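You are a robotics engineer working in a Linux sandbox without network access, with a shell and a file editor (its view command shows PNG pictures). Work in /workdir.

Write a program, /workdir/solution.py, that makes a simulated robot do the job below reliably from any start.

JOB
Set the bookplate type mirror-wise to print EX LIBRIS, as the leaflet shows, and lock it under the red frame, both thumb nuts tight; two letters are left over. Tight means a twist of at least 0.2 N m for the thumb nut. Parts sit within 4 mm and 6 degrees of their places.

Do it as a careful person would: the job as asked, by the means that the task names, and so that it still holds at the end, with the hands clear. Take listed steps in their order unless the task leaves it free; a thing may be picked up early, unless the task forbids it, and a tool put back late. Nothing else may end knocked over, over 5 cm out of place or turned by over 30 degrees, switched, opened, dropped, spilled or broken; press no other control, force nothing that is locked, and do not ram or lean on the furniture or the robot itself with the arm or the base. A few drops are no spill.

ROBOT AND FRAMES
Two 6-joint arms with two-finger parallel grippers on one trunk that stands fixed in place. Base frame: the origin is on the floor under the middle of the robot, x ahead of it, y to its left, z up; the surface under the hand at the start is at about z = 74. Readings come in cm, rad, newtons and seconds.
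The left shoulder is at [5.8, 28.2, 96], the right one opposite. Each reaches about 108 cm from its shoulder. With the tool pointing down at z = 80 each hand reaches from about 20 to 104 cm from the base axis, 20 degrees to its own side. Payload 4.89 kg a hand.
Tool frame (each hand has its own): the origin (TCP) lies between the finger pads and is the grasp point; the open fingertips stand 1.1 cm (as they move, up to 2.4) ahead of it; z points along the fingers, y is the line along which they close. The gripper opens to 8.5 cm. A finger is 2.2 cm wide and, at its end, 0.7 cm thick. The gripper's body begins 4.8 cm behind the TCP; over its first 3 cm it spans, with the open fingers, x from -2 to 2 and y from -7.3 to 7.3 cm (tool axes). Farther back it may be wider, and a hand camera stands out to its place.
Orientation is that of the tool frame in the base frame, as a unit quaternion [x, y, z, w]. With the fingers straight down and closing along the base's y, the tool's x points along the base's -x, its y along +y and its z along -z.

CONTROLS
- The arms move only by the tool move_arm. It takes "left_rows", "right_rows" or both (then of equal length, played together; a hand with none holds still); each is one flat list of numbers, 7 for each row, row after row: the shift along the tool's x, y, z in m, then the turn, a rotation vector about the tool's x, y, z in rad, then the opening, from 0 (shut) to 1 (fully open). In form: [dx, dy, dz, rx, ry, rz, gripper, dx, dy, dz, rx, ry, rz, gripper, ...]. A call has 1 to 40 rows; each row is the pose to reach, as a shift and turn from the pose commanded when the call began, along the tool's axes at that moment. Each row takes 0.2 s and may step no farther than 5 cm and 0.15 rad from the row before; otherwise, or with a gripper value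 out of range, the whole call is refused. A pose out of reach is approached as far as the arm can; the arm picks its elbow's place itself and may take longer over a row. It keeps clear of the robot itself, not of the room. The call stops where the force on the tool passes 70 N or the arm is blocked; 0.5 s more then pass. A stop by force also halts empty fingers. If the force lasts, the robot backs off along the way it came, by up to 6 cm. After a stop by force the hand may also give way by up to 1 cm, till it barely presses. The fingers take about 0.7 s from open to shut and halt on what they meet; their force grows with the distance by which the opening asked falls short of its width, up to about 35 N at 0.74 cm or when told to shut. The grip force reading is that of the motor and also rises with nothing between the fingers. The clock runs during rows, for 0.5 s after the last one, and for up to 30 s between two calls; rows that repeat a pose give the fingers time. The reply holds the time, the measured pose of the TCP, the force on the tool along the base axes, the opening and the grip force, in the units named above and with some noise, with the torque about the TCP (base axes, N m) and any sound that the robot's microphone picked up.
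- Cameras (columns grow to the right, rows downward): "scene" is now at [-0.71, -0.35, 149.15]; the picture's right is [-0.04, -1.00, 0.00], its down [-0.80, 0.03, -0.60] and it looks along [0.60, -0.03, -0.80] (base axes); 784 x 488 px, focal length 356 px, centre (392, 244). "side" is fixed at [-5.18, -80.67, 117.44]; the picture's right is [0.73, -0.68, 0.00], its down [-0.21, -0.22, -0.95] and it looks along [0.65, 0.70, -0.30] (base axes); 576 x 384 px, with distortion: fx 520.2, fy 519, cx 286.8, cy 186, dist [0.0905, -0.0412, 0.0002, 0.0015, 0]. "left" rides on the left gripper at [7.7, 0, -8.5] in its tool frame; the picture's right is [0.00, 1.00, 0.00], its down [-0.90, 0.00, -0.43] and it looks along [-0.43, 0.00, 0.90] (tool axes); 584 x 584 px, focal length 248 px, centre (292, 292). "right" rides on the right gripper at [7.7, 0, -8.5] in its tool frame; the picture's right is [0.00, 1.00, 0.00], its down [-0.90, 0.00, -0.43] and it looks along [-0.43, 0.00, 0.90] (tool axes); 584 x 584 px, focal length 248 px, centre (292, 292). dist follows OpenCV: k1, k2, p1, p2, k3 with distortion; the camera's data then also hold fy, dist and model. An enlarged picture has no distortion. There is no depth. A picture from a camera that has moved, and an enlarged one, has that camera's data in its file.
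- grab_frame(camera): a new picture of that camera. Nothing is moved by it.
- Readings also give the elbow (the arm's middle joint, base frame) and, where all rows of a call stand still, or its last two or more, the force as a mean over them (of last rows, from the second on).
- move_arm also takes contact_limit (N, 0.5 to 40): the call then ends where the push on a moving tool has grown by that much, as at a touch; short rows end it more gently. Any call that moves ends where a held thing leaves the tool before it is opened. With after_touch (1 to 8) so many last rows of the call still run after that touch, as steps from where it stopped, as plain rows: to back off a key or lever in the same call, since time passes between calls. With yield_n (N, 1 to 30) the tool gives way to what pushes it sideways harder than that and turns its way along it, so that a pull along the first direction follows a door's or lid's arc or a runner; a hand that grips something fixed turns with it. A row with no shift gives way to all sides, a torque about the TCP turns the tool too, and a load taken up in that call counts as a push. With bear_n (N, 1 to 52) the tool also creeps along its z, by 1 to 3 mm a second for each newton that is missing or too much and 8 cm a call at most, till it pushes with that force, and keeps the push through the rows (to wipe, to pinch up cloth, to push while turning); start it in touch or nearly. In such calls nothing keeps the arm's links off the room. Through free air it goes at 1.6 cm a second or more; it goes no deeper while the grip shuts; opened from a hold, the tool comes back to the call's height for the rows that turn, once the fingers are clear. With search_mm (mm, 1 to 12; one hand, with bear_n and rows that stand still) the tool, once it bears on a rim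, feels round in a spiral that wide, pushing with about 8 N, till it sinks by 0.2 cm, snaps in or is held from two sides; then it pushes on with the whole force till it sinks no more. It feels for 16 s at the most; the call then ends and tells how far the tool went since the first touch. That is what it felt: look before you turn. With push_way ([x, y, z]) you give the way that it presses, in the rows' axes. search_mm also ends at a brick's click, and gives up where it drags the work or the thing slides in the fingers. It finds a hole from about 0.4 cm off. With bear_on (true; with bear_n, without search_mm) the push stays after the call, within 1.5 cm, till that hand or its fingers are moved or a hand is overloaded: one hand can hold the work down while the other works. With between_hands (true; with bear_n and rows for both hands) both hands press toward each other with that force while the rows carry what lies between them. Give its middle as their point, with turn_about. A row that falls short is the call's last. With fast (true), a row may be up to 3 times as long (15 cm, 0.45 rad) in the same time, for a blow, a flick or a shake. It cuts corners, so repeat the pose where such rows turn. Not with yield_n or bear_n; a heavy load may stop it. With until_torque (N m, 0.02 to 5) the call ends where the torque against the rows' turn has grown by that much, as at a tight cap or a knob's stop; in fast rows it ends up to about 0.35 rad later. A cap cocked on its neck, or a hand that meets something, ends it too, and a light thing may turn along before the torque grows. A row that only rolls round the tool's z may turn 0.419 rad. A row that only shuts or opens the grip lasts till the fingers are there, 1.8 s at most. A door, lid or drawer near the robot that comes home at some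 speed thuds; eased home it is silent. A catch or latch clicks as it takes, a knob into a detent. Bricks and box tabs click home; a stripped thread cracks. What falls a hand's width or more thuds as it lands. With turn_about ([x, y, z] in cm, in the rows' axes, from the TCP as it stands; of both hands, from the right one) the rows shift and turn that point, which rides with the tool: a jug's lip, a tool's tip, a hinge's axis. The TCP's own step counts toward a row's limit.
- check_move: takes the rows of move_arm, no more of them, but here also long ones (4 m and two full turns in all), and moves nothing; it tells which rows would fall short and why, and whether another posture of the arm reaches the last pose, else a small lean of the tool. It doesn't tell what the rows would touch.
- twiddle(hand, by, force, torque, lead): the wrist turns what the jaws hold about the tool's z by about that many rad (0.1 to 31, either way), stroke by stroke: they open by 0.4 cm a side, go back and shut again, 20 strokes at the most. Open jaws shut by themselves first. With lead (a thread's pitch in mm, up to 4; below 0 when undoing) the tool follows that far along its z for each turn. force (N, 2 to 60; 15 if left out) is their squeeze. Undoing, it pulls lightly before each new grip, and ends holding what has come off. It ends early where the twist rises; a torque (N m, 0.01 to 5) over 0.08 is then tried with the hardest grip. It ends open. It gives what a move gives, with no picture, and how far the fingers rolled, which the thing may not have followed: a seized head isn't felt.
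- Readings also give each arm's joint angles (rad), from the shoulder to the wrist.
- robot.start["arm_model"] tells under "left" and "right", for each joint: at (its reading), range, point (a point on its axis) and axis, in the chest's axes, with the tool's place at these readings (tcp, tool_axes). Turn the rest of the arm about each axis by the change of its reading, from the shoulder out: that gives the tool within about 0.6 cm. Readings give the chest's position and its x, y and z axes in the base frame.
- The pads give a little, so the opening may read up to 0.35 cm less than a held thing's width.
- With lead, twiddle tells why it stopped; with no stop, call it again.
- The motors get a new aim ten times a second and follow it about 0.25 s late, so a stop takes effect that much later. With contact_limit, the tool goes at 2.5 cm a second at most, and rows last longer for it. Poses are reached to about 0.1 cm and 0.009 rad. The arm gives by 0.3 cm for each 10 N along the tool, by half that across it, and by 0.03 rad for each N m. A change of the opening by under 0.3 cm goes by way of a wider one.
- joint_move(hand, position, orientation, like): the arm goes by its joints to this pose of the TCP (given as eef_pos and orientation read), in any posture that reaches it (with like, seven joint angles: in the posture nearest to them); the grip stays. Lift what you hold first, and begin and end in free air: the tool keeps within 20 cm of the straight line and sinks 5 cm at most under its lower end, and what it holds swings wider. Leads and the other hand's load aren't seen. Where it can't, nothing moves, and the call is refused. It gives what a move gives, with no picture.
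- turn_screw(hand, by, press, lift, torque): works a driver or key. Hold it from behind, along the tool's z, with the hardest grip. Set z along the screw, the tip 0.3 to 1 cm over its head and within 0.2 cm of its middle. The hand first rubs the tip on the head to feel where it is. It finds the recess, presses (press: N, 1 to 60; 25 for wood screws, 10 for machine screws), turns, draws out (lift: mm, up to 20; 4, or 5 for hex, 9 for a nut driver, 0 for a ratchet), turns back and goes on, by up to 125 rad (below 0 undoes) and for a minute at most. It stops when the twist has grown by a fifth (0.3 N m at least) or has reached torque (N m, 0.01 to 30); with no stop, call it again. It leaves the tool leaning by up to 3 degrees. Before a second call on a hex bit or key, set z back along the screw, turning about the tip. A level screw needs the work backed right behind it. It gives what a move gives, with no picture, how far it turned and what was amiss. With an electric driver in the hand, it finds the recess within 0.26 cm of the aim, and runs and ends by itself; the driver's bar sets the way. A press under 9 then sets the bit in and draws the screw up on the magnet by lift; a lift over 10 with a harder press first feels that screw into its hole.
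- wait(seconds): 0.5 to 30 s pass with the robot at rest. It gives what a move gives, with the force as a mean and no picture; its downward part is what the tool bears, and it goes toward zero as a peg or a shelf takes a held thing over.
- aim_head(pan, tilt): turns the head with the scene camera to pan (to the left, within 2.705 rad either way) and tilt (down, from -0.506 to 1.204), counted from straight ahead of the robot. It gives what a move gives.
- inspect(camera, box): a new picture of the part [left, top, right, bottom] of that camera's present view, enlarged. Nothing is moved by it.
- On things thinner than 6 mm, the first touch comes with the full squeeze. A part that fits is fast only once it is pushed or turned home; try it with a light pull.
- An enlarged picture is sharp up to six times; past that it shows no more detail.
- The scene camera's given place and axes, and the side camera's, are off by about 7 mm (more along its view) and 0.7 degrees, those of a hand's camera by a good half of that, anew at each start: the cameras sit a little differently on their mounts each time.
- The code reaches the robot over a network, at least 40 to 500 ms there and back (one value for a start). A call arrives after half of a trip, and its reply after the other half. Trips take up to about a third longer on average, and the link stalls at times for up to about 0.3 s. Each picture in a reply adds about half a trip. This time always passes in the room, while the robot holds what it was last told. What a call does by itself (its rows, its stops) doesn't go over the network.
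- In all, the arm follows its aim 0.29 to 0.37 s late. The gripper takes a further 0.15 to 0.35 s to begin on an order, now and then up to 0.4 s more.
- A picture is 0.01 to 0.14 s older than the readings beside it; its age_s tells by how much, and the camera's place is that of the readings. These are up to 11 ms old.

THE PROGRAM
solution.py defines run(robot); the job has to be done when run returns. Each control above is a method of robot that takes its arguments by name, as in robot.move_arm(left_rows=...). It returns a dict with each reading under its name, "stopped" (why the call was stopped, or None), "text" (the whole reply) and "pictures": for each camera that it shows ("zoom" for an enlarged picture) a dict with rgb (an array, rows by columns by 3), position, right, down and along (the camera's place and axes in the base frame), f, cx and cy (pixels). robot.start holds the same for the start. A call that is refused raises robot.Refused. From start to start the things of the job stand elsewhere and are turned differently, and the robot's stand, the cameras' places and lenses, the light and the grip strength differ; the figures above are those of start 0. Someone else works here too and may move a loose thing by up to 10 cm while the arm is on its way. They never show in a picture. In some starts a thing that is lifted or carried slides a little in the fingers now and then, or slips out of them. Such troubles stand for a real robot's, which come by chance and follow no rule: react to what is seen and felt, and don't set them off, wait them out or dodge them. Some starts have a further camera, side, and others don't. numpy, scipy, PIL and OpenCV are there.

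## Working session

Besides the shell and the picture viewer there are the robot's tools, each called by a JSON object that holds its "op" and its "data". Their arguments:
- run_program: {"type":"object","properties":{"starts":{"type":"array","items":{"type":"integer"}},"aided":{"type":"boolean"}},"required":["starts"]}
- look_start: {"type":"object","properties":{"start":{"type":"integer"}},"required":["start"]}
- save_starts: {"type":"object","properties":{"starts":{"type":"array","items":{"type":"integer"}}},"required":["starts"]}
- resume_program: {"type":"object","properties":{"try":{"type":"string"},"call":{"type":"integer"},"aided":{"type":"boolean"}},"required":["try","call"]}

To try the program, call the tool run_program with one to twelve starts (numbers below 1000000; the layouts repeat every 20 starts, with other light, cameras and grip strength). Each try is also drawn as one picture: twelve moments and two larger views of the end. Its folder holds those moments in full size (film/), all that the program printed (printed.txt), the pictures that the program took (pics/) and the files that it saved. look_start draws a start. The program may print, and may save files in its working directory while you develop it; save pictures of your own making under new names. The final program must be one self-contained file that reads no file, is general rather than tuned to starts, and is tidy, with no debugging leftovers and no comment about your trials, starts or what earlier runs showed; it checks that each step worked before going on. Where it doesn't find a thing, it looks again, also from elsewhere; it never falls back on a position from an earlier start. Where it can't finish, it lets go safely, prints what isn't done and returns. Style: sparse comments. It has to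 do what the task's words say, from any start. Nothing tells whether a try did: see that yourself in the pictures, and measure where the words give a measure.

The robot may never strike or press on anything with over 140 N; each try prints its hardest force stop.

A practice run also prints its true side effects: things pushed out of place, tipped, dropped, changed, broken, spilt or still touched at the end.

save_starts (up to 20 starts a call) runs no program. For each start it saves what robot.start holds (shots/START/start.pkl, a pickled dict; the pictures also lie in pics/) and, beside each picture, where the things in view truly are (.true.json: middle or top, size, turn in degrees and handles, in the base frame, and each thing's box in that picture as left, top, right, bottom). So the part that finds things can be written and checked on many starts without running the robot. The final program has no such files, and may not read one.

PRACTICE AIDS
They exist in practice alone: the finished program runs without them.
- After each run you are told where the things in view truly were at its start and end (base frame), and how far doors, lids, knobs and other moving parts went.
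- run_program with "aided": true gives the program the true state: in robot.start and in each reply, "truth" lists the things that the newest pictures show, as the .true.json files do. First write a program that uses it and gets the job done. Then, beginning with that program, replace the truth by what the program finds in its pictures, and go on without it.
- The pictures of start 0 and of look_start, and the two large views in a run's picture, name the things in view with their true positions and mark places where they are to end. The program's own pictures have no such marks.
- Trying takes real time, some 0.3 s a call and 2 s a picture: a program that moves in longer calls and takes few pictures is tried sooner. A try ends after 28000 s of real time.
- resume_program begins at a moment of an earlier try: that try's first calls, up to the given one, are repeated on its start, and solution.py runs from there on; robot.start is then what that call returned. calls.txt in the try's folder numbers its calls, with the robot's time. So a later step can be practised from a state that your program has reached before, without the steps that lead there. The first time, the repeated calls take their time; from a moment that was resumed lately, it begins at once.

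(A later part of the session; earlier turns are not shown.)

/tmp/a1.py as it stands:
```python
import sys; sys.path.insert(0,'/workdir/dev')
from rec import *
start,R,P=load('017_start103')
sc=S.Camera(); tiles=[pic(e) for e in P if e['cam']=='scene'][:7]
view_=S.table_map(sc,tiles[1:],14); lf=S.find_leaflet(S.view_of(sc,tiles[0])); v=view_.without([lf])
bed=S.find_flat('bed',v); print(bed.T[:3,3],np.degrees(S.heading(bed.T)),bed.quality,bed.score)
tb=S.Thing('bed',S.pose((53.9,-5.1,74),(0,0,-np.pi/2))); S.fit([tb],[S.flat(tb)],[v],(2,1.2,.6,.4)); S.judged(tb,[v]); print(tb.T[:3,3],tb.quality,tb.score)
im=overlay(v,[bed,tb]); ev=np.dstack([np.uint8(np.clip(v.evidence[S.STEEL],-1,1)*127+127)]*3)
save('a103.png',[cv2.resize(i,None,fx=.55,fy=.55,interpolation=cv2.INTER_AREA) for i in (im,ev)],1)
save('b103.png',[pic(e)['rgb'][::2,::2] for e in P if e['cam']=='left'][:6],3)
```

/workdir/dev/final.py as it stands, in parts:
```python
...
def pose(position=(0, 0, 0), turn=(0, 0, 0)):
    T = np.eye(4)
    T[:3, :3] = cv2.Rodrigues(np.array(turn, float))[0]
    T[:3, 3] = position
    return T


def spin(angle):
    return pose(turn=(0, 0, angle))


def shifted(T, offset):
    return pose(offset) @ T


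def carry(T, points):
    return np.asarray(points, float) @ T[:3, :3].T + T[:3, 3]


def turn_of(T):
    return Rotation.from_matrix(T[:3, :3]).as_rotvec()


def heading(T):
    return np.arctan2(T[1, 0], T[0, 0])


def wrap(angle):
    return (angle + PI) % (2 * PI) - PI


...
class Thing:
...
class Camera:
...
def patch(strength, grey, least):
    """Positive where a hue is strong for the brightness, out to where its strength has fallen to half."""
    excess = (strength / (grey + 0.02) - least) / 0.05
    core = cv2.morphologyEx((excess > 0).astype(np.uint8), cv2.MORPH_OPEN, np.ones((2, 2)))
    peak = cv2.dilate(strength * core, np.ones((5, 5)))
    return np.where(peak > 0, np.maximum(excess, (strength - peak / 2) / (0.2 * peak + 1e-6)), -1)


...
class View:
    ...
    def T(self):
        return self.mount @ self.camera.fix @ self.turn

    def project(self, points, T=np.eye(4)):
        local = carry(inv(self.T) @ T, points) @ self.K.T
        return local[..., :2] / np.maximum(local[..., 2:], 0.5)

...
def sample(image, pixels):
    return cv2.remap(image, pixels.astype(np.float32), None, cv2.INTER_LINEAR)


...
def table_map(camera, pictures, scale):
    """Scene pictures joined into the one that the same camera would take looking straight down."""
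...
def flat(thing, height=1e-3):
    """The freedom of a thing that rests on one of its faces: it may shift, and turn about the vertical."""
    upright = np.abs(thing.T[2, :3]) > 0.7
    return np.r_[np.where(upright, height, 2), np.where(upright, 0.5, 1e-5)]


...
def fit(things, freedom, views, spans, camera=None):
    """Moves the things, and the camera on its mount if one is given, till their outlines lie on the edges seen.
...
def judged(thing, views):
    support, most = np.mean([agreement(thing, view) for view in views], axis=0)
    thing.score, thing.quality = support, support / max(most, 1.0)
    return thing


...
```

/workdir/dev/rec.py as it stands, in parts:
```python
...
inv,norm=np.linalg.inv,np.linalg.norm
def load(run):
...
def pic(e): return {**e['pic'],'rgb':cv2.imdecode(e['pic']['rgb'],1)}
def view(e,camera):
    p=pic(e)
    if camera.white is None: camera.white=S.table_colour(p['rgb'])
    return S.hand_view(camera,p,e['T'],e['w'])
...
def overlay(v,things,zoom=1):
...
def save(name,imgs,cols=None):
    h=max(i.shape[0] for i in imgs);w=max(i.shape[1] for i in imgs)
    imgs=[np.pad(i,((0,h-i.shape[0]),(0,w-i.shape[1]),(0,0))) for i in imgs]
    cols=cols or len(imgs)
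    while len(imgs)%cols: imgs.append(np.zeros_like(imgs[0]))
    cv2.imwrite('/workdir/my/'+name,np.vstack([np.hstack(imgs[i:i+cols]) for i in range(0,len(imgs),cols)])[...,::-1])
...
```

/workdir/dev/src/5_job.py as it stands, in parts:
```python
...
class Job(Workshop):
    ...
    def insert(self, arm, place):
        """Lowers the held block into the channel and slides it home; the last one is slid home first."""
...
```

View /workdir/my/a103.png

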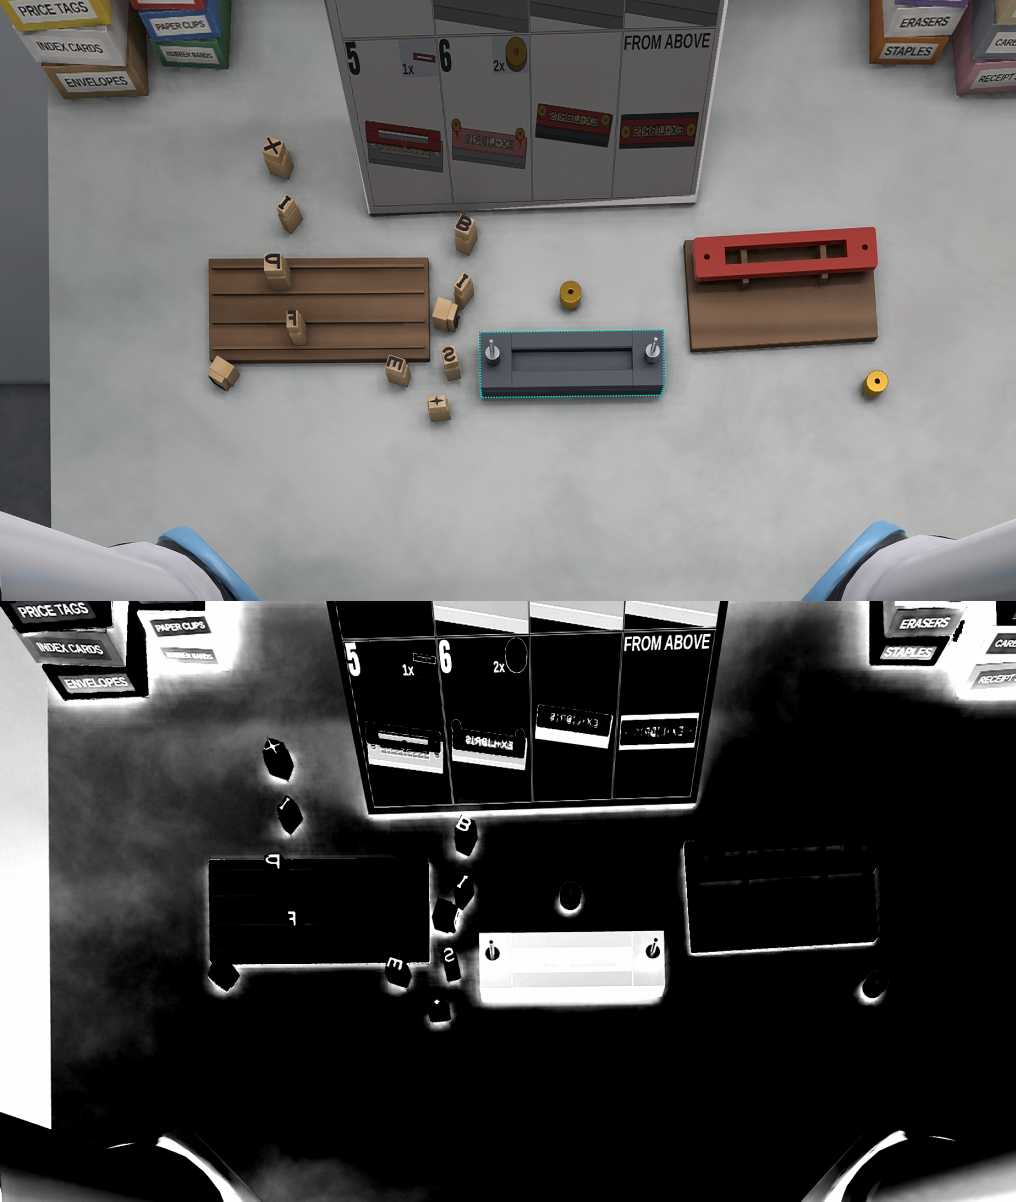

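```bash
cd /workdir; cat >> /tmp/a1.py <<'EOF'
E=[e for e in P if e['cam']=='left'][:6]; cam=S.Camera(); V=[view(e,cam) for e in E]; print(cam.white)
b=S.Thing('bed',bed.T); S.fit([b],[S.flat(b)],V,(3,2)); print(b.T[:3,3],np.degrees(S.heading(b.T)))
sh=S.fit([b],[S.flat(b)],V,(1.8,1.4,1,.6,.3,.15,.1),cam); print(sh,b.T[:3,3],np.degrees(S.heading(b.T)),cam.fix[:3,3],S.turn_of(cam.fix)*57.3)
ims=[overlay(v,[b])[100:420,60:524] for v in V]+[np.dstack([np.uint8(np.clip(v.evidence[S.STEEL],-1,1)*127+127)]*3)[100:420,60:524] for v in V]
save('b103.png',ims,3)
EOF
python /tmp/a1.py
```

```text
[53.88 -4.11 74.  ] -89.26630698636444 0.7927433 121.597336
[53.88 -4.13 74.  ] 0.7937807 121.70646
[148. 158. 155.]
[53.59 -5.07 74.  ] -88.98470039129819
[[0.26 0.43 0.77 0.68 0.94 0.41]] [53.67 -5.07 74.  ] -89.20082169303939 [ 0.31 -0.3  -0.48] [-0.64 -0.24 -0.1 ]
```

View /workdir/my/b103.png

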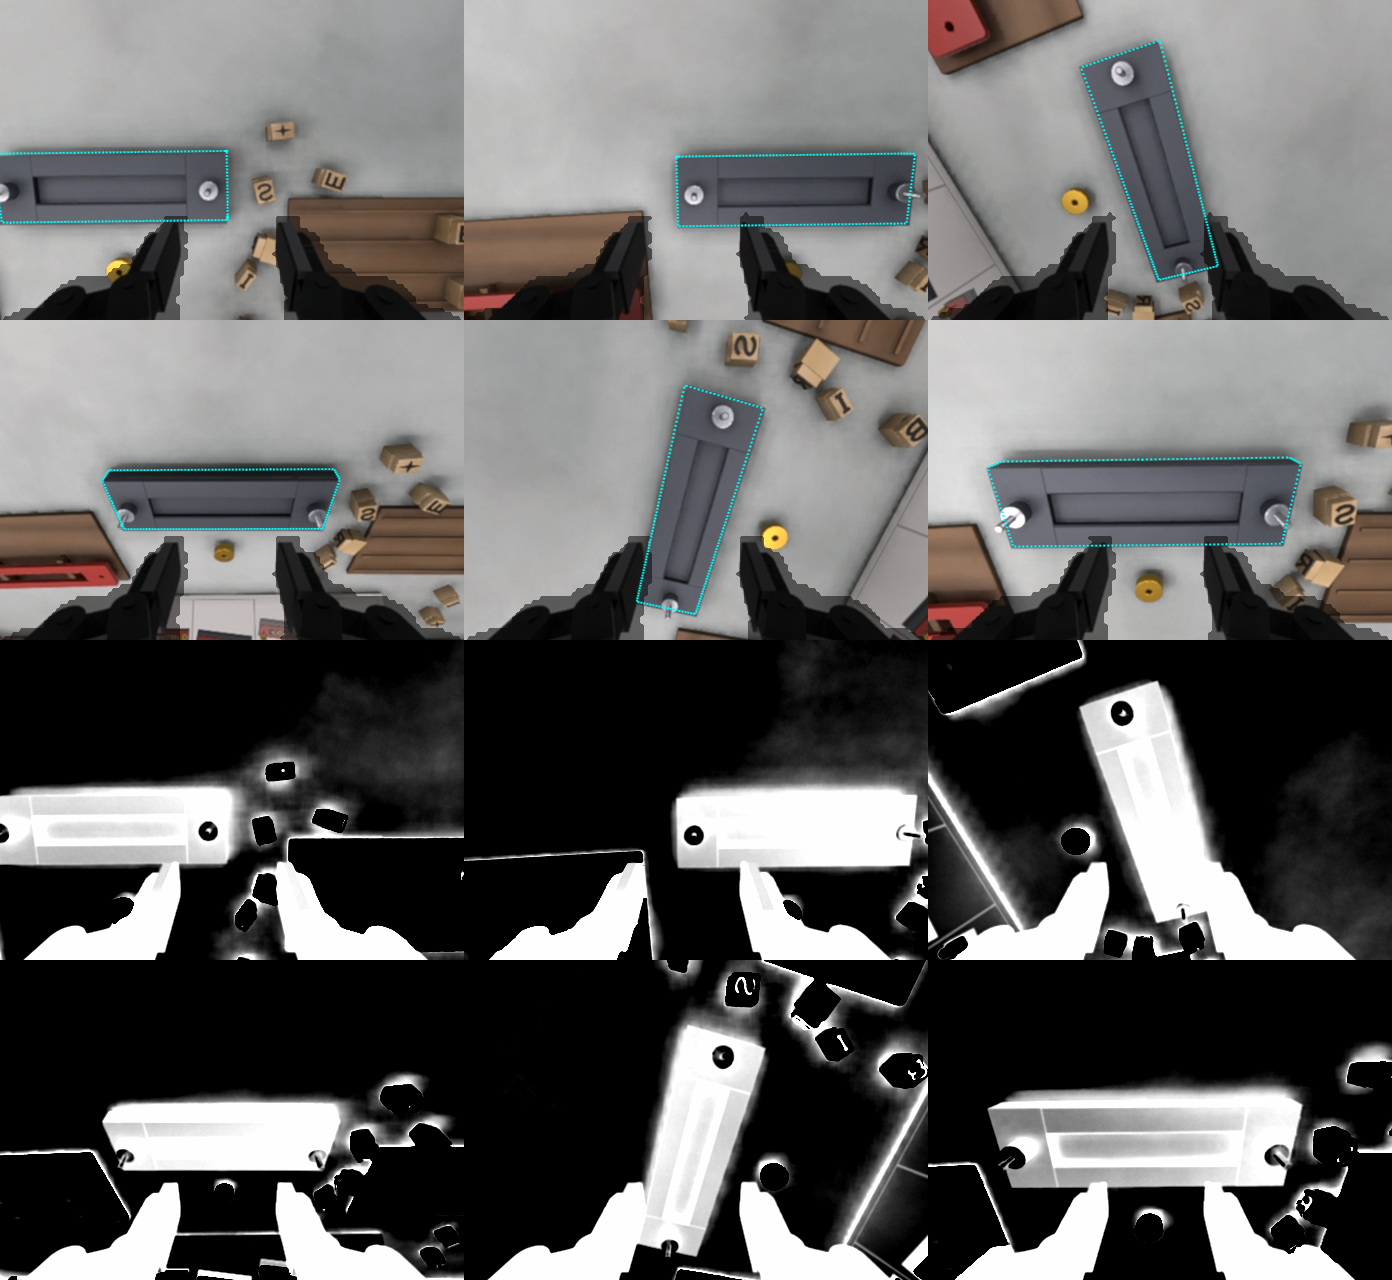

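```bash
cd /workdir; cat > /tmp/a2.py <<'EOF'
import sys; sys.path.insert(0,'/workdir/dev')
from rec import *
start,R,P=load('017_start103')
E=[e for e in P if e['cam']=='left'][:6]; cam=S.Camera(); V=[view(e,cam) for e in E]
v=V[0]; x=200
for y in range(242,258): L=v.light[y,x-10:x+10].mean(0); print(y,L,'%.2f'%L.mean(),'%.3f'%((L[2]-L[0])/L.mean()), '%.3f'%((L[2]+L[0]-2*L[1])/L.mean()))
def hue(v):
    r,g,b=cv2.split(cv2.GaussianBlur(v.light,(0,0),.6)); gr=(r+g+b)/3
    return np.dstack([np.uint8(np.clip((b-(r+g)/2)/(gr+.02)*1000+100,0,255))]*3)
ims=[]
for v in (V[0],V[1],V[5]):
    for im in (np.uint8(np.clip(v.light*220,0,255)),hue(v)): ims.append(cv2.resize(im[220:350,130:460],None,fx=2,fy=2,interpolation=cv2.INTER_CUBIC))
save('c103.png',ims,2)
EOF
python /tmp/a2.py
```

```text
242 [0.83 0.85 0.84] 0.84 0.012 -0.016
243 [0.81 0.82 0.82] 0.82 0.010 -0.017
244 [0.81 0.81 0.81] 0.81 0.008 -0.012
245 [0.79 0.79 0.79] 0.79 0.005 -0.011
246 [0.72 0.73 0.73] 0.72 0.009 -0.010
247 [0.63 0.64 0.64] 0.63 0.013 -0.018
248 [0.56 0.57 0.56] 0.56 0.009 -0.027
249 [0.52 0.53 0.52] 0.52 0.008 -0.028
250 [0.49 0.5  0.5 ] 0.50 0.008 -0.024
251 [0.49 0.49 0.49] 0.49 0.007 -0.020
252 [0.48 0.49 0.49] 0.49 0.015 -0.006
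253 [0.46 0.47 0.48] 0.47 0.039 0.012
254 [0.44 0.45 0.48] 0.46 0.081 0.030
255 [0.49 0.5  0.54] 0.51 0.100 0.064
256 [0.52 0.53 0.58] 0.55 0.111 0.071
257 [0.53 0.54 0.59] 0.55 0.113 0.073
```

View /workdir/my/c103.png

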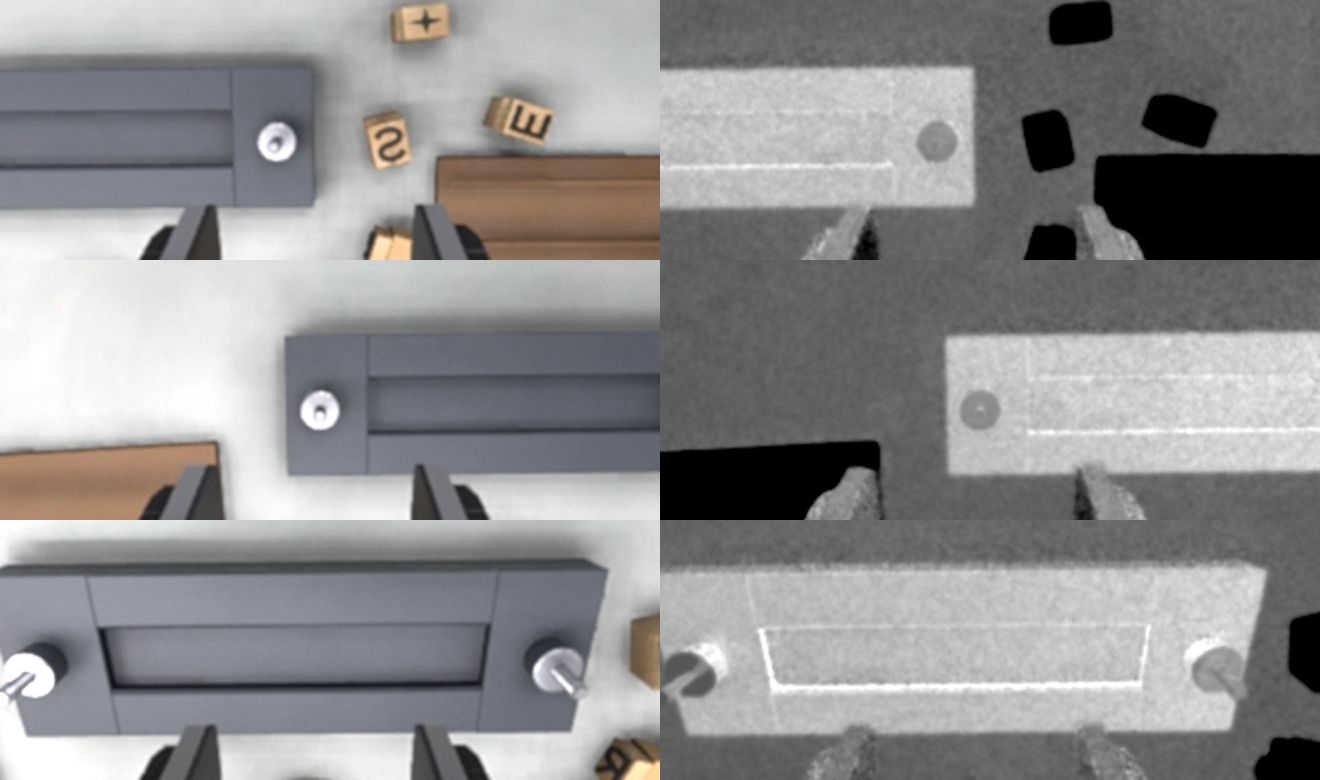

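```bash
cd /workdir; ls runs | tr '\n' ' '; du -sh runs; cat > /tmp/mkcal.py <<'EOF'
import sys,glob,os,re; sys.path.insert(0,'/workdir/dev')
from rec import *
T17={100:(51.5,-9.8,-178),101:(72.4,-2.3,-63),102:(53.4,-14.4,-116),103:(53.9,-5.1,-90),104:(62.4,-9,-102),105:(57,-3.1,-16),106:(59.6,-8.6,153),107:(73.4,-10,-164),108:(52.7,10.4,178),109:(59.5,-12,-126),110:(61.9,-15.6,-102),111:(59.1,8,-103)}
out={}
for d in sorted(glob.glob('/workdir/runs/*/rec.pkl')):
    run=d.split('/')[-2]; s=int(run.split('start')[1])
    if s in out: continue
    try: start,R,P=load(run)
    except Exception as e: print(run,e); continue
    if len([e for e in P[:7] if e['cam']=='scene'])<7 or [e['cam'] for e in P[7:12]]!=['left']*5: continue
    if s in T17: tr=T17[s]
    else:
        b=[x for x in start.get('truth',[]) if x['name']=='type bed']
        if not b: continue
        tr=(*b[0]['centre'][:2],b[0]['yaw'])
    k=7; E={}
    for arm in('left','right'):
        E[arm]=[]
        while k<len(P) and P[k]['cam']==arm and P[k]['call']=='grab_frame' and len(E[arm])<6: E[arm].append(P[k]); k+=1
    out[s]=dict(run=run,tr=tr,scene=P[:7],**E); print(run,tr,len(E['left']),len(E['right']))
pickle.dump(out,open('/tmp/cal.pkl','wb'))
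EOF
python /tmp/mkcal.py | tail -50 | tr '\n' ';'
```

```text
002_start0 003_start0 004_start0 005_start0 006_start0 007_start24 007_start25 007_start27 007_start32 007_start37 007_start38 008_start40 008_start42 008_start44 008_start47 009_start40 009_start41 009_start44 009_start45 009_start48 009_start52 009_start58 009_start59 010_start41 010_start44 010_start52 010_start63 010_start66 010_start69 010_start70 010_start71 010_start73 010_start74 010_start75 010_start76 011_start66 012_start76 013_start76 014_start76 015_start76 016_start80 016_start82 016_start85 016_start86 016_start87 016_start88 016_start91 016_start93 016_start96 016_start97 016_start98 016_start99 017_start100 017_start101 017_start102 017_start103 017_start104 017_start105 017_start106 017_start107 017_start108 017_start109 017_start110 017_start111 5.6G	runs
008_start40 (51.5, -9.8, -178.0) 6 0;008_start42 (53.4, -14.4, -116.0) 6 0;008_start44 (62.4, -9.0, -102.0) 6 0;008_start47 (73.4, -10.0, -164.0) 6 0;009_start41 (72.4, -2.3, -63.0) 6 6;009_start45 (57.0, -3.1, -16.0) 6 6;009_start52 (58.3, -1.3, 94.0) 6 6;009_start58 (54.5, 3.5, 21.0) 6 6;009_start59 (65.9, 2.8, 33.0) 6 6;010_start63 (53.9, -5.1, -90.0) 6 6;010_start66 (59.6, -8.7, 153.0) 6 6;010_start69 (59.5, -12.0, -126.0) 6 6;010_start70 (61.9, -15.6, -102.0) 6 6;010_start71 (59.1, 8.0, -103.0) 6 6;010_start73 (60.9, 0.2, 84.0) 6 6;010_start74 (57.5, -3.0, -90.0) 6 6;010_start75 (53.9, -11.5, -3.0) 6 6;010_start76 (49.2, -5.4, 136.0) 6 6;016_start80 (51.5, -9.8, -178.0) 6 6;016_start82 (53.4, -14.4, -116.0) 6 6;016_start85 (57.0, -3.1, -16.0) 6 6;016_start86 (59.6, -8.6, 153.0) 6 6;016_start87 (73.4, -10.0, -164.0) 6 6;016_start88 (52.7, 10.4, 178.0) 6 6;016_start91 (59.1, 8.1, -103.0) 6 6;016_start93 (60.9, 0.2, 84.0) 6 6;016_start96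 (49.2, -5.4, 136.0) 6 6;016_start97 (51.2, -0.7, -9.0) 6 6;016_start98 (54.5, 3.5, 21.0) 6 6;016_start99 (65.9, 2.8, 33.0) 6 6;017_start100 (51.5, -9.8, -178) 6 6;017_start101 (72.4, -2.3, -63) 6 6;017_start102 (53.4, -14.4, -116) 6 6;017_start103 (53.9, -5.1, -90) 6 0;017_start104 (62.4, -9, -102) 6 6;017_start105 (57, -3.1, -16) 6 6;017_start106 (59.6, -8.6, 153) 6 6;017_start107 (73.4, -10, -164) 6 6;017_start108 (52.7, 10.4, 178) 6 6;017_start109 (59.5, -12, -126) 6 6;017_start110 (61.9, -15.6, -102) 6 6;017_start111 (59.1, 8, -103) 6 6;
```

```bash
cd /workdir; cat > /tmp/hue.py <<'EOF'
# hue statistics of the bed's top / sides / surroundings
import sys; sys.path.insert(0,'/workdir/dev')
from rec import *
C=pickle.load(open('/tmp/cal.pkl','rb'))
for s,c in C.items():
    line='%3d'%s
    for arm in ('left','right'):
        if len(c[arm])<5: continue
        cam=S.Camera(); V=[view(e,cam) for e in c[arm]]
        b=S.Thing('bed',S.pose((*c['tr'][:2],74),(0,0,np.radians(c['tr'][2]))))
        S.fit([b],[S.flat(b)],V,(1.8,1.4,1,.6,.3,.15,.1),cam)
        top=np.array([(x,y,2.1) for x in np.arange(-8,8,.3) for y in (-2.8,-2.2,2.2,2.8)])
        rim=np.array([(x,y,0) for x in np.arange(-11,11,.3) for y in (-6.5,-6,6,6.5)])
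        res=[]
        for pts in (top,rim):
            A=[]
            for v in V:
                u=v.project(pts,b.T)[None]; L=S.sample(cv2.GaussianBlur(v.light,(0,0),.6),u)[0][S.sample(v.seen,u)[0]>.9]; g=L.mean(1); h=(L[:,2]-(L[:,0]+L[:,1])/2)/(g+.02)
                A.append((np.median(g),np.median(h),1.48*np.median(np.abs(h-np.median(h)))))
            A=np.array(A); res.append('g%.2f-%.2f h%+.3f..%+.3f sd%.3f'%(A[:,0].min(),A[:,0].max(),A[:,1].min(),A[:,1].max(),np.median(A[:,2])))
        line+=' | '+' ; '.join(res)
    print(line)
EOF
OMP_NUM_THREADS=1 python /tmp/hue.py
```

```text
 40 | g0.45-0.58 h+0.095..+0.110 sd0.008 ; g0.83-1.02 h-0.004..-0.002 sd0.003
 42 | g0.46-0.55 h+0.092..+0.113 sd0.008 ; g0.89-1.06 h-0.006..-0.004 sd0.004
 44 | g0.47-0.59 h+0.105..+0.121 sd0.008 ; g0.86-1.05 h-0.001..+0.001 sd0.004
 47 | g0.48-0.54 h+0.100..+0.115 sd0.010 ; g0.96-1.03 h-0.008..-0.005 sd0.006
 41 | g0.48-0.57 h+0.096..+0.108 sd0.010 ; g0.91-1.08 h-0.006..-0.002 sd0.004 | g0.46-0.54 h+0.087..+0.103 sd0.009 ; g0.90-1.04 h-0.003..-0.000 sd0.004
 45 | g0.45-0.61 h+0.089..+0.106 sd0.009 ; g0.88-1.04 h-0.006..-0.004 sd0.004 | g0.47-0.59 h+0.090..+0.107 sd0.010 ; g0.91-1.00 h-0.005..-0.003 sd0.004
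 52 | g0.50-0.58 h+0.092..+0.119 sd0.012 ; g0.92-1.06 h-0.003..-0.001 sd0.004 | g0.50-0.57 h+0.092..+0.116 sd0.013 ; g0.97-1.03 h-0.006..-0.004 sd0.004
 58 | g0.52-0.60 h+0.086..+0.107 sd0.011 ; g0.98-1.12 h-0.005..-0.003 sd0.003 | g0.52-0.60 h+0.094..+0.112 sd0.012 ; g1.01-1.12 h-0.002..-0.000 sd0.003
 59 | g0.45-0.57 h+0.096..+0.113 sd0.007 ; g0.85-1.06 h+0.001..+0.002 sd0.003 | g0.46-0.55 h+0.101..+0.112 sd0.007 ; g0.96-1.06 h-0.003..-0.001 sd0.004
 63 | g0.46-0.56 h+0.086..+0.106 sd0.010 ; g0.88-1.03 h-0.008..-0.005 sd0.005 | g0.45-0.55 h+0.093..+0.110 sd0.010 ; g0.81-1.02 h-0.006..-0.001 sd0.004
 66 | g0.47-0.56 h+0.098..+0.113 sd0.008 ; g0.92-1.05 h-0.003..-0.000 sd0.004 | g0.48-0.54 h+0.102..+0.110 sd0.008 ; g0.95-1.06 h-0.000..+0.001 sd0.003
 69 | g0.50-0.56 h+0.097..+0.108 sd0.008 ; g0.96-1.08 h-0.003..-0.001 sd0.004 | g0.47-0.54 h+0.103..+0.111 sd0.008 ; g0.94-1.02 h+0.001..+0.002 sd0.004
 70 | g0.46-0.61 h+0.093..+0.110 sd0.008 ; g0.92-1.09 h-0.002..+0.000 sd0.003 | g0.49-0.60 h+0.096..+0.112 sd0.010 ; g0.89-1.06 h+0.003..+0.004 sd0.003
 71 | g0.44-0.53 h+0.109..+0.119 sd0.008 ; g0.86-0.99 h+0.002..+0.004 sd0.004 | g0.48-0.56 h+0.108..+0.114 sd0.006 ; g0.96-1.07 h-0.002..+0.000 sd0.003
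 73 | g0.55-0.64 h+0.092..+0.105 sd0.008 ; g0.97-1.12 h-0.001..+0.003 sd0.004 | g0.47-0.54 h+0.096..+0.108 sd0.009 ; g0.85-1.00 h+0.000..+0.001 sd0.004
 74 | g0.48-0.55 h+0.092..+0.109 sd0.008 ; g0.83-1.02 h-0.004..-0.002 sd0.005 | g0.43-0.52 h+0.098..+0.110 sd0.008 ; g0.78-0.96 h-0.005..-0.003 sd0.004
 75 | g0.50-0.59 h+0.092..+0.108 sd0.010 ; g0.95-1.05 h-0.004..-0.003 sd0.004 | g0.46-0.55 h+0.100..+0.114 sd0.009 ; g0.89-1.02 h-0.001..+0.000 sd0.004
 76 | g0.51-0.60 h+0.087..+0.108 sd0.010 ; g0.97-1.10 h-0.003..-0.002 sd0.003 | g0.50-0.62 h+0.086..+0.104 sd0.009 ; g0.97-1.17 h-0.006..-0.004 sd0.003
 80 | g0.48-0.56 h+0.096..+0.125 sd0.011 ; g0.94-1.02 h-0.004..-0.000 sd0.005 | g0.52-0.58 h+0.101..+0.119 sd0.011 ; g0.99-1.11 h-0.002..-0.000 sd0.004
 82 | g0.55-0.59 h+0.088..+0.107 sd0.008 ; g0.98-1.13 h-0.005..-0.004 sd0.003 | g0.53-0.58 h+0.093..+0.108 sd0.007 ; g1.00-1.04 h-0.002..-0.001 sd0.003
 85 | g0.40-0.54 h+0.091..+0.104 sd0.008 ; g0.79-0.97 h-0.009..-0.005 sd0.005 | g0.46-0.57 h+0.101..+0.111 sd0.008 ; g0.90-1.02 h-0.002..+0.000 sd0.004
 86 | g0.47-0.56 h+0.089..+0.108 sd0.010 ; g0.91-1.06 h-0.004..-0.000 sd0.004 | g0.47-0.55 h+0.096..+0.109 sd0.009 ; g0.92-1.08 h-0.003..+0.000 sd0.004
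 87 | g0.51-0.61 h+0.091..+0.110 sd0.008 ; g0.94-1.12 h+0.000..+0.002 sd0.004 | g0.53-0.67 h+0.088..+0.110 sd0.008 ; g1.02-1.17 h-0.002..-0.000 sd0.004
 88 | g0.44-0.56 h+0.092..+0.114 sd0.013 ; g0.84-1.03 h-0.007..-0.003 sd0.005 | g0.53-0.66 h+0.097..+0.116 sd0.010 ; g1.02-1.25 h-0.004..-0.001 sd0.004
 91 | g0.40-0.51 h+0.091..+0.107 sd0.009 ; g0.78-0.94 h-0.003..-0.001 sd0.004 | g0.51-0.62 h+0.094..+0.106 sd0.009 ; g0.94-1.22 h-0.002..-0.001 sd0.004
 93 | g0.49-0.54 h+0.096..+0.113 sd0.009 ; g0.95-1.03 h-0.005..-0.000 sd0.005 | g0.41-0.51 h+0.101..+0.118 sd0.008 ; g0.81-0.97 h-0.002..-0.001 sd0.005
 96 | g0.50-0.59 h+0.101..+0.120 sd0.009 ; g0.93-1.05 h-0.002..-0.000 sd0.003 | g0.50-0.58 h+0.106..+0.121 sd0.008 ; g0.90-1.04 h-0.005..-0.003 sd0.003
 97 | g0.51-0.58 h+0.095..+0.111 sd0.009 ; g0.96-1.04 h-0.006..-0.004 sd0.004 | g0.50-0.56 h+0.103..+0.118 sd0.009 ; g1.00-1.06 h-0.002..+0.000 sd0.003
 98 | g0.44-0.55 h+0.098..+0.114 sd0.009 ; g0.84-1.02 h-0.003..-0.001 sd0.004 | g0.46-0.52 h+0.094..+0.104 sd0.008 ; g0.92-1.00 h-0.005..-0.001 sd0.004
 99 | g0.48-0.58 h+0.088..+0.105 sd0.009 ; g0.91-1.06 h-0.007..-0.005 sd0.003 | g0.44-0.53 h+0.097..+0.113 sd0.009 ; g0.87-1.04 h-0.003..-0.001 sd0.004
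100 | g0.46-0.55 h+0.099..+0.116 sd0.009 ; g0.91-1.01 h+0.000..+0.002 sd0.004 | g0.47-0.55 h+0.107..+0.119 sd0.009 ; g0.92-1.01 h+0.000..+0.002 sd0.004
101 | g0.46-0.59 h+0.096..+0.115 sd0.009 ; g0.91-1.08 h-0.001..+0.002 sd0.004 | g0.45-0.55 h+0.086..+0.102 sd0.008 ; g0.89-1.04 h-0.009..-0.007 sd0.004
102 | g0.51-0.60 h+0.090..+0.106 sd0.008 ; g0.95-1.10 h+0.000..+0.001 sd0.003 | g0.48-0.59 h+0.093..+0.106 sd0.008 ; g0.93-1.08 h-0.000..+0.000 sd0.003
103 | g0.49-0.63 h+0.091..+0.109 sd0.007 ; g0.94-1.06 h-0.002..+0.002 sd0.004
104 | g0.45-0.54 h+0.108..+0.123 sd0.008 ; g0.86-1.00 h+0.001..+0.006 sd0.006 | g0.46-0.55 h+0.115..+0.125 sd0.009 ; g0.91-1.05 h+0.005..+0.009 sd0.006
105 | g0.38-0.51 h+0.092..+0.107 sd0.007 ; g0.74-0.95 h-0.011..-0.007 sd0.005 | g0.47-0.55 h+0.090..+0.101 sd0.008 ; g0.92-1.01 h-0.008..-0.004 sd0.004
106 | g0.49-0.56 h+0.086..+0.104 sd0.010 ; g0.93-1.03 h-0.008..-0.005 sd0.003 | g0.46-0.55 h+0.095..+0.109 sd0.010 ; g0.90-0.99 h-0.003..-0.001 sd0.003
107 | g0.47-0.56 h+0.104..+0.120 sd0.008 ; g0.90-1.05 h+0.004..+0.007 sd0.004 | g0.45-0.53 h+0.099..+0.110 sd0.008 ; g0.90-0.98 h+0.000..+0.001 sd0.004
108 | g0.44-0.56 h+0.103..+0.127 sd0.012 ; g0.85-0.99 h+0.001..+0.004 sd0.005 | g0.45-0.54 h+0.086..+0.108 sd0.011 ; g0.85-1.00 h-0.010..-0.007 sd0.005
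109 | g0.48-0.56 h+0.086..+0.103 sd0.011 ; g0.92-1.10 h-0.010..-0.007 sd0.004 | g0.47-0.54 h+0.101..+0.116 sd0.010 ; g0.88-1.05 h-0.002..+0.001 sd0.004
110 | g0.49-0.62 h+0.086..+0.102 sd0.009 ; g1.01-1.16 h-0.002..+0.000 sd0.004 | g0.49-0.58 h+0.087..+0.104 sd0.009 ; g0.95-1.05 h-0.001..+0.000 sd0.004
111 | g0.43-0.53 h+0.094..+0.110 sd0.011 ; g0.79-0.93 h-0.004..+0.000 sd0.006 | g0.44-0.52 h+0.087..+0.098 sd0.009 ; g0.89-1.05 h-0.008..-0.005 sd0.005
```

```bash
cd /workdir; cat > /tmp/calb.py <<'EOF'
import sys,os; sys.path.insert(0,'/workdir/dev')
from rec import *
C=pickle.load(open('/tmp/cal.pkl','rb'))
def variant(name,v):
    r,g,b=cv2.split(cv2.GaussianBlur(v.light,(0,0),0.6)); grey=(r+g+b)/3
    st=b-(r+g)/2; h=st/(grey+.02); warm=S.patch(r-b,grey,.3); dark=(0.72-grey)/.2; pen=2*np.clip(warm+1,0,2)
    return eval(name)
names=sys.argv[1:]
res={n:[] for n in names}
for s,c in C.items():
    VV={}
    for arm in ('left','right'):
        if len(c[arm])>=5: cam=S.Camera(); VV[arm]=(cam,[view(e,cam) for e in c[arm]])
    for n in names:
        T0=S.pose((*c['tr'][:2],74),(0,0,np.radians(c['tr'][2]))); o=[]
        for arm,(cam,V) in VV.items():
            cam.fix=np.eye(4)
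            for v in V: v.evidence[S.STEEL]=np.float32(variant(n,v))
            b=S.Thing('bed',S.shifted(T0,(.8,-.8,0))@S.spin(.015)); S.fit([b],[S.flat(b)],V,(3,2))
            sh=S.fit([b],[S.flat(b)],V,(1.8,1.4,1,.6,.3,.15,.1),cam)[0]
            # single-view refits, as when following the bed
            dev=[]
            for v in V:
                t=S.Thing('bed',b.T); S.fit([t],[.2*S.flat(t)],[v],(.8,.4,.2,.12)); dev.append(max(norm(S.carry(t.T,(x,0,0))-S.carry(b.T,(x,0,0))) for x in(-8,8)))
            o.append((*(b.T-T0)[:2,3],np.degrees(S.wrap(S.heading(b.T)-S.heading(T0))),np.sort(sh)[2],sh.min(),np.mean(dev),min(S.judged(b,[v]).quality for v in V),*cam.fix[:3,3]))
        res[n].append((s,np.array(o)))
for n in names:
    A=np.concatenate([o for s,o in res[n]]); D=np.array([o[0,:3]-o[1,:3] for s,o in res[n] if len(o)==2]); ids=np.concatenate([[s]*len(o) for s,o in res[n]])
    e=norm(A[:,:2],axis=1)
    print(n); print('   err mean %s rms %s max %.2f(%d) yaw max %.2f | l-r rms %s max %s | share4 med %.2f min %.2f, worst med %.2f min %.2f | refit %.3f max %.3f | q %.2f min %.2f | fix mean %s'%(A[:,:2].mean(0).round(3),np.sqrt((A[:,:2]**2).mean(0)).round(3).tolist(),e.max(),ids[e.argmax()],np.abs(A[:,2]).max(),np.sqrt((D**2).mean(0)).round(3).tolist(),np.abs(D).max(0).round(2).tolist(),np.median(A[:,3]),A[:,3].min(),np.median(A[:,4]),A[:,4].min(),A[:,5].mean(),A[:,5].max(),np.median(A[:,6]),A[:,6].min(),A[:,7:].mean(0)))
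EOF
export OMP_NUM_THREADS=1 OPENBLAS_NUM_THREADS=1; time (python /tmp/calb.py "dark-pen" "np.maximum((h-.045)/.025,-2)" "dark-pen+np.clip((h-.045)/.025,-2,3)" > /tmp/o1.txt & python /tmp/calb.py "np.maximum((st-.02)/.012,-2)" "dark-pen+np.maximum((st-.02)/.012,-2)" ".5*dark+np.maximum((st-.02)/.012,-2)" > /tmp/o2.txt; wait); cat /tmp/o1.txt /tmp/o2.txt
```

```text
dark-pen
   err mean [0.   0.01] rms [0.046, 0.036] max 0.22(103) yaw max 0.60 | l-r rms [0.015, 0.017, 0.064] max [0.03, 0.03, 0.14] | share4 med 0.97 min 0.50, worst med 0.96 min 0.42 | refit 0.022 max 0.268 | q 0.70 min 0.49 | fix mean [-0.   -0.02 -0.03]
np.maximum((h-.045)/.025,-2)
   err mean [-0.01  0.01] rms [0.042, 0.039] max 0.13(40) yaw max 0.59 | l-r rms [0.016, 0.022, 0.099] max [0.04, 0.06, 0.25] | share4 med 0.96 min 0.69, worst med 0.79 min 0.23 | refit 0.092 max 0.233 | q 0.91 min 0.80 | fix mean [-0.   -0.05  0.  ]
dark-pen+np.clip((h-.045)/.025,-2,3)
   err mean [-0.  0.] rms [0.04, 0.036] max 0.12(100) yaw max 0.55 | l-r rms [0.017, 0.016, 0.068] max [0.04, 0.04, 0.17] | share4 med 0.97 min 0.88, worst med 0.96 min 0.66 | refit 0.035 max 0.099 | q 0.94 min 0.83 | fix mean [-0.01 -0.02 -0.02]
np.maximum((st-.02)/.012,-2)
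   err mean [-0.01  0.01] rms [0.049, 0.044] max 0.21(40) yaw max 1.31 | l-r rms [0.023, 0.036, 0.16] max [0.06, 0.09, 0.45] | share4 med 0.93 min 0.61, worst med 0.60 min 0.10 | refit 0.130 max 0.286 | q 0.83 min 0.68 | fix mean [ 0.   -0.07  0.07]
dark-pen+np.maximum((st-.02)/.012,-2)
   err mean [-0.  0.] rms [0.04, 0.036] max 0.11(100) yaw max 0.54 | l-r rms [0.018, 0.017, 0.075] max [0.06, 0.04, 0.16] | share4 med 0.97 min 0.70, worst med 0.92 min 0.34 | refit 0.027 max 0.105 | q 0.93 min 0.80 | fix mean [-0.01 -0.01 -0.01]
.5*dark+np.maximum((st-.02)/.012,-2)
   err mean [-0.01  0.  ] rms [0.04, 0.038] max 0.14(86) yaw max 0.54 | l-r rms [0.019, 0.021, 0.106] max [0.05, 0.07, 0.3] | share4 med 0.96 min 0.66, worst med 0.74 min 0.39 | refit 0.057 max 0.225 | q 0.94 min 0.85 | fix mean [-0.   -0.03  0.01]
real	2m27.940s
user	4m29.662s
sys	0m5.524s
```

```bash
cd /workdir; export OMP_NUM_THREADS=1 OPENBLAS_NUM_THREADS=1; time (python /tmp/calb.py "dark-pen+np.clip((h-.045)/.045,-1,1.5)" "dark-pen+np.clip((h-.04)/.03,-1.4,1.4)" "dark-pen+np.clip((h-.03)/.025,-1.5,1.5)" > /tmp/o1.txt & python /tmp/calb.py "dark-pen+np.clip((st-.017)/.012,-1.4,1.4)" "dark-pen+np.clip((h-.035)/.035,-1,2)" "dark-pen+np.clip((st/(grey+.3)-.028)/.02,-1.4,1.6)" > /tmp/o2.txt; wait); cat /tmp/o1.txt /tmp/o2.txt
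```

```text
dark-pen+np.clip((h-.045)/.045,-1,1.5)
   err mean [0. 0.] rms [0.04, 0.035] max 0.11(100) yaw max 0.55 | l-r rms [0.015, 0.016, 0.066] max [0.03, 0.04, 0.16] | share4 med 0.97 min 0.95, worst med 0.96 min 0.81 | refit 0.025 max 0.057 | q 0.86 min 0.79 | fix mean [-0.01 -0.02 -0.02]
dark-pen+np.clip((h-.04)/.03,-1.4,1.4)
   err mean [-0.    0.01] rms [0.041, 0.036] max 0.12(100) yaw max 0.57 | l-r rms [0.016, 0.016, 0.07] max [0.03, 0.04, 0.16] | share4 med 0.97 min 0.94, worst med 0.96 min 0.66 | refit 0.027 max 0.059 | q 0.90 min 0.81 | fix mean [-0.   -0.04 -0.01]
dark-pen+np.clip((h-.03)/.025,-1.5,1.5)
   err mean [-0.01  0.01] rms [0.042, 0.037] max 0.12(100) yaw max 0.59 | l-r rms [0.017, 0.016, 0.078] max [0.04, 0.04, 0.17] | share4 med 0.97 min 0.92, worst med 0.96 min 0.66 | refit 0.026 max 0.082 | q 0.89 min 0.75 | fix mean [ 0.   -0.05 -0.01]
dark-pen+np.clip((st-.017)/.012,-1.4,1.4)
   err mean [-0.01  0.01] rms [0.043, 0.036] max 0.13(100) yaw max 0.58 | l-r rms [0.019, 0.017, 0.085] max [0.05, 0.04, 0.22] | share4 med 0.97 min 0.91, worst med 0.94 min 0.67 | refit 0.023 max 0.074 | q 0.90 min 0.75 | fix mean [-0.   -0.05 -0.  ]
dark-pen+np.clip((h-.035)/.035,-1,2)
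   err mean [-0.  0.] rms [0.04, 0.036] max 0.11(100) yaw max 0.54 | l-r rms [0.015, 0.016, 0.067] max [0.03, 0.04, 0.16] | share4 med 0.97 min 0.94, worst med 0.96 min 0.77 | refit 0.028 max 0.063 | q 0.86 min 0.76 | fix mean [-0.01 -0.02 -0.02]
dark-pen+np.clip((st/(grey+.3)-.028)/.02,-1.4,1.6)
   err mean [-0.  0.] rms [0.041, 0.036] max 0.12(100) yaw max 0.54 | l-r rms [0.016, 0.016, 0.069] max [0.03, 0.04, 0.17] | share4 med 0.97 min 0.89, worst med 0.96 min 0.73 | refit 0.025 max 0.055 | q 0.91 min 0.81 | fix mean [-0.   -0.02 -0.02]
real	2m50.268s
user	5m17.147s
sys	0m6.137s
```

```bash
cd /workdir; cat > /tmp/a3.py <<'EOF'
import sys; sys.path.insert(0,'/workdir/dev')
from rec import *
start,R,P=load('017_start107')
sc=S.Camera(); tiles=[pic(e) for e in P if e['cam']=='scene' and 366<e['n']<=374]; print(len(tiles))
v=S.table_map(sc,tiles[1:],14)
r,g,b=cv2.split(cv2.GaussianBlur(v.light,(0,0),0.6)); grey=(r+g+b)/3; h=(b-(r+g)/2)/(grey+.02)
im=overlay(v,[]); ev=np.dstack([np.uint8(np.clip(h*1000+100,0,255))]*3)
save('a107.png',[cv2.resize(i,None,fx=.55,fy=.55,interpolation=cv2.INTER_AREA) for i in (im,ev)],1)
EOF
python /tmp/a3.py
```

```text
7
```

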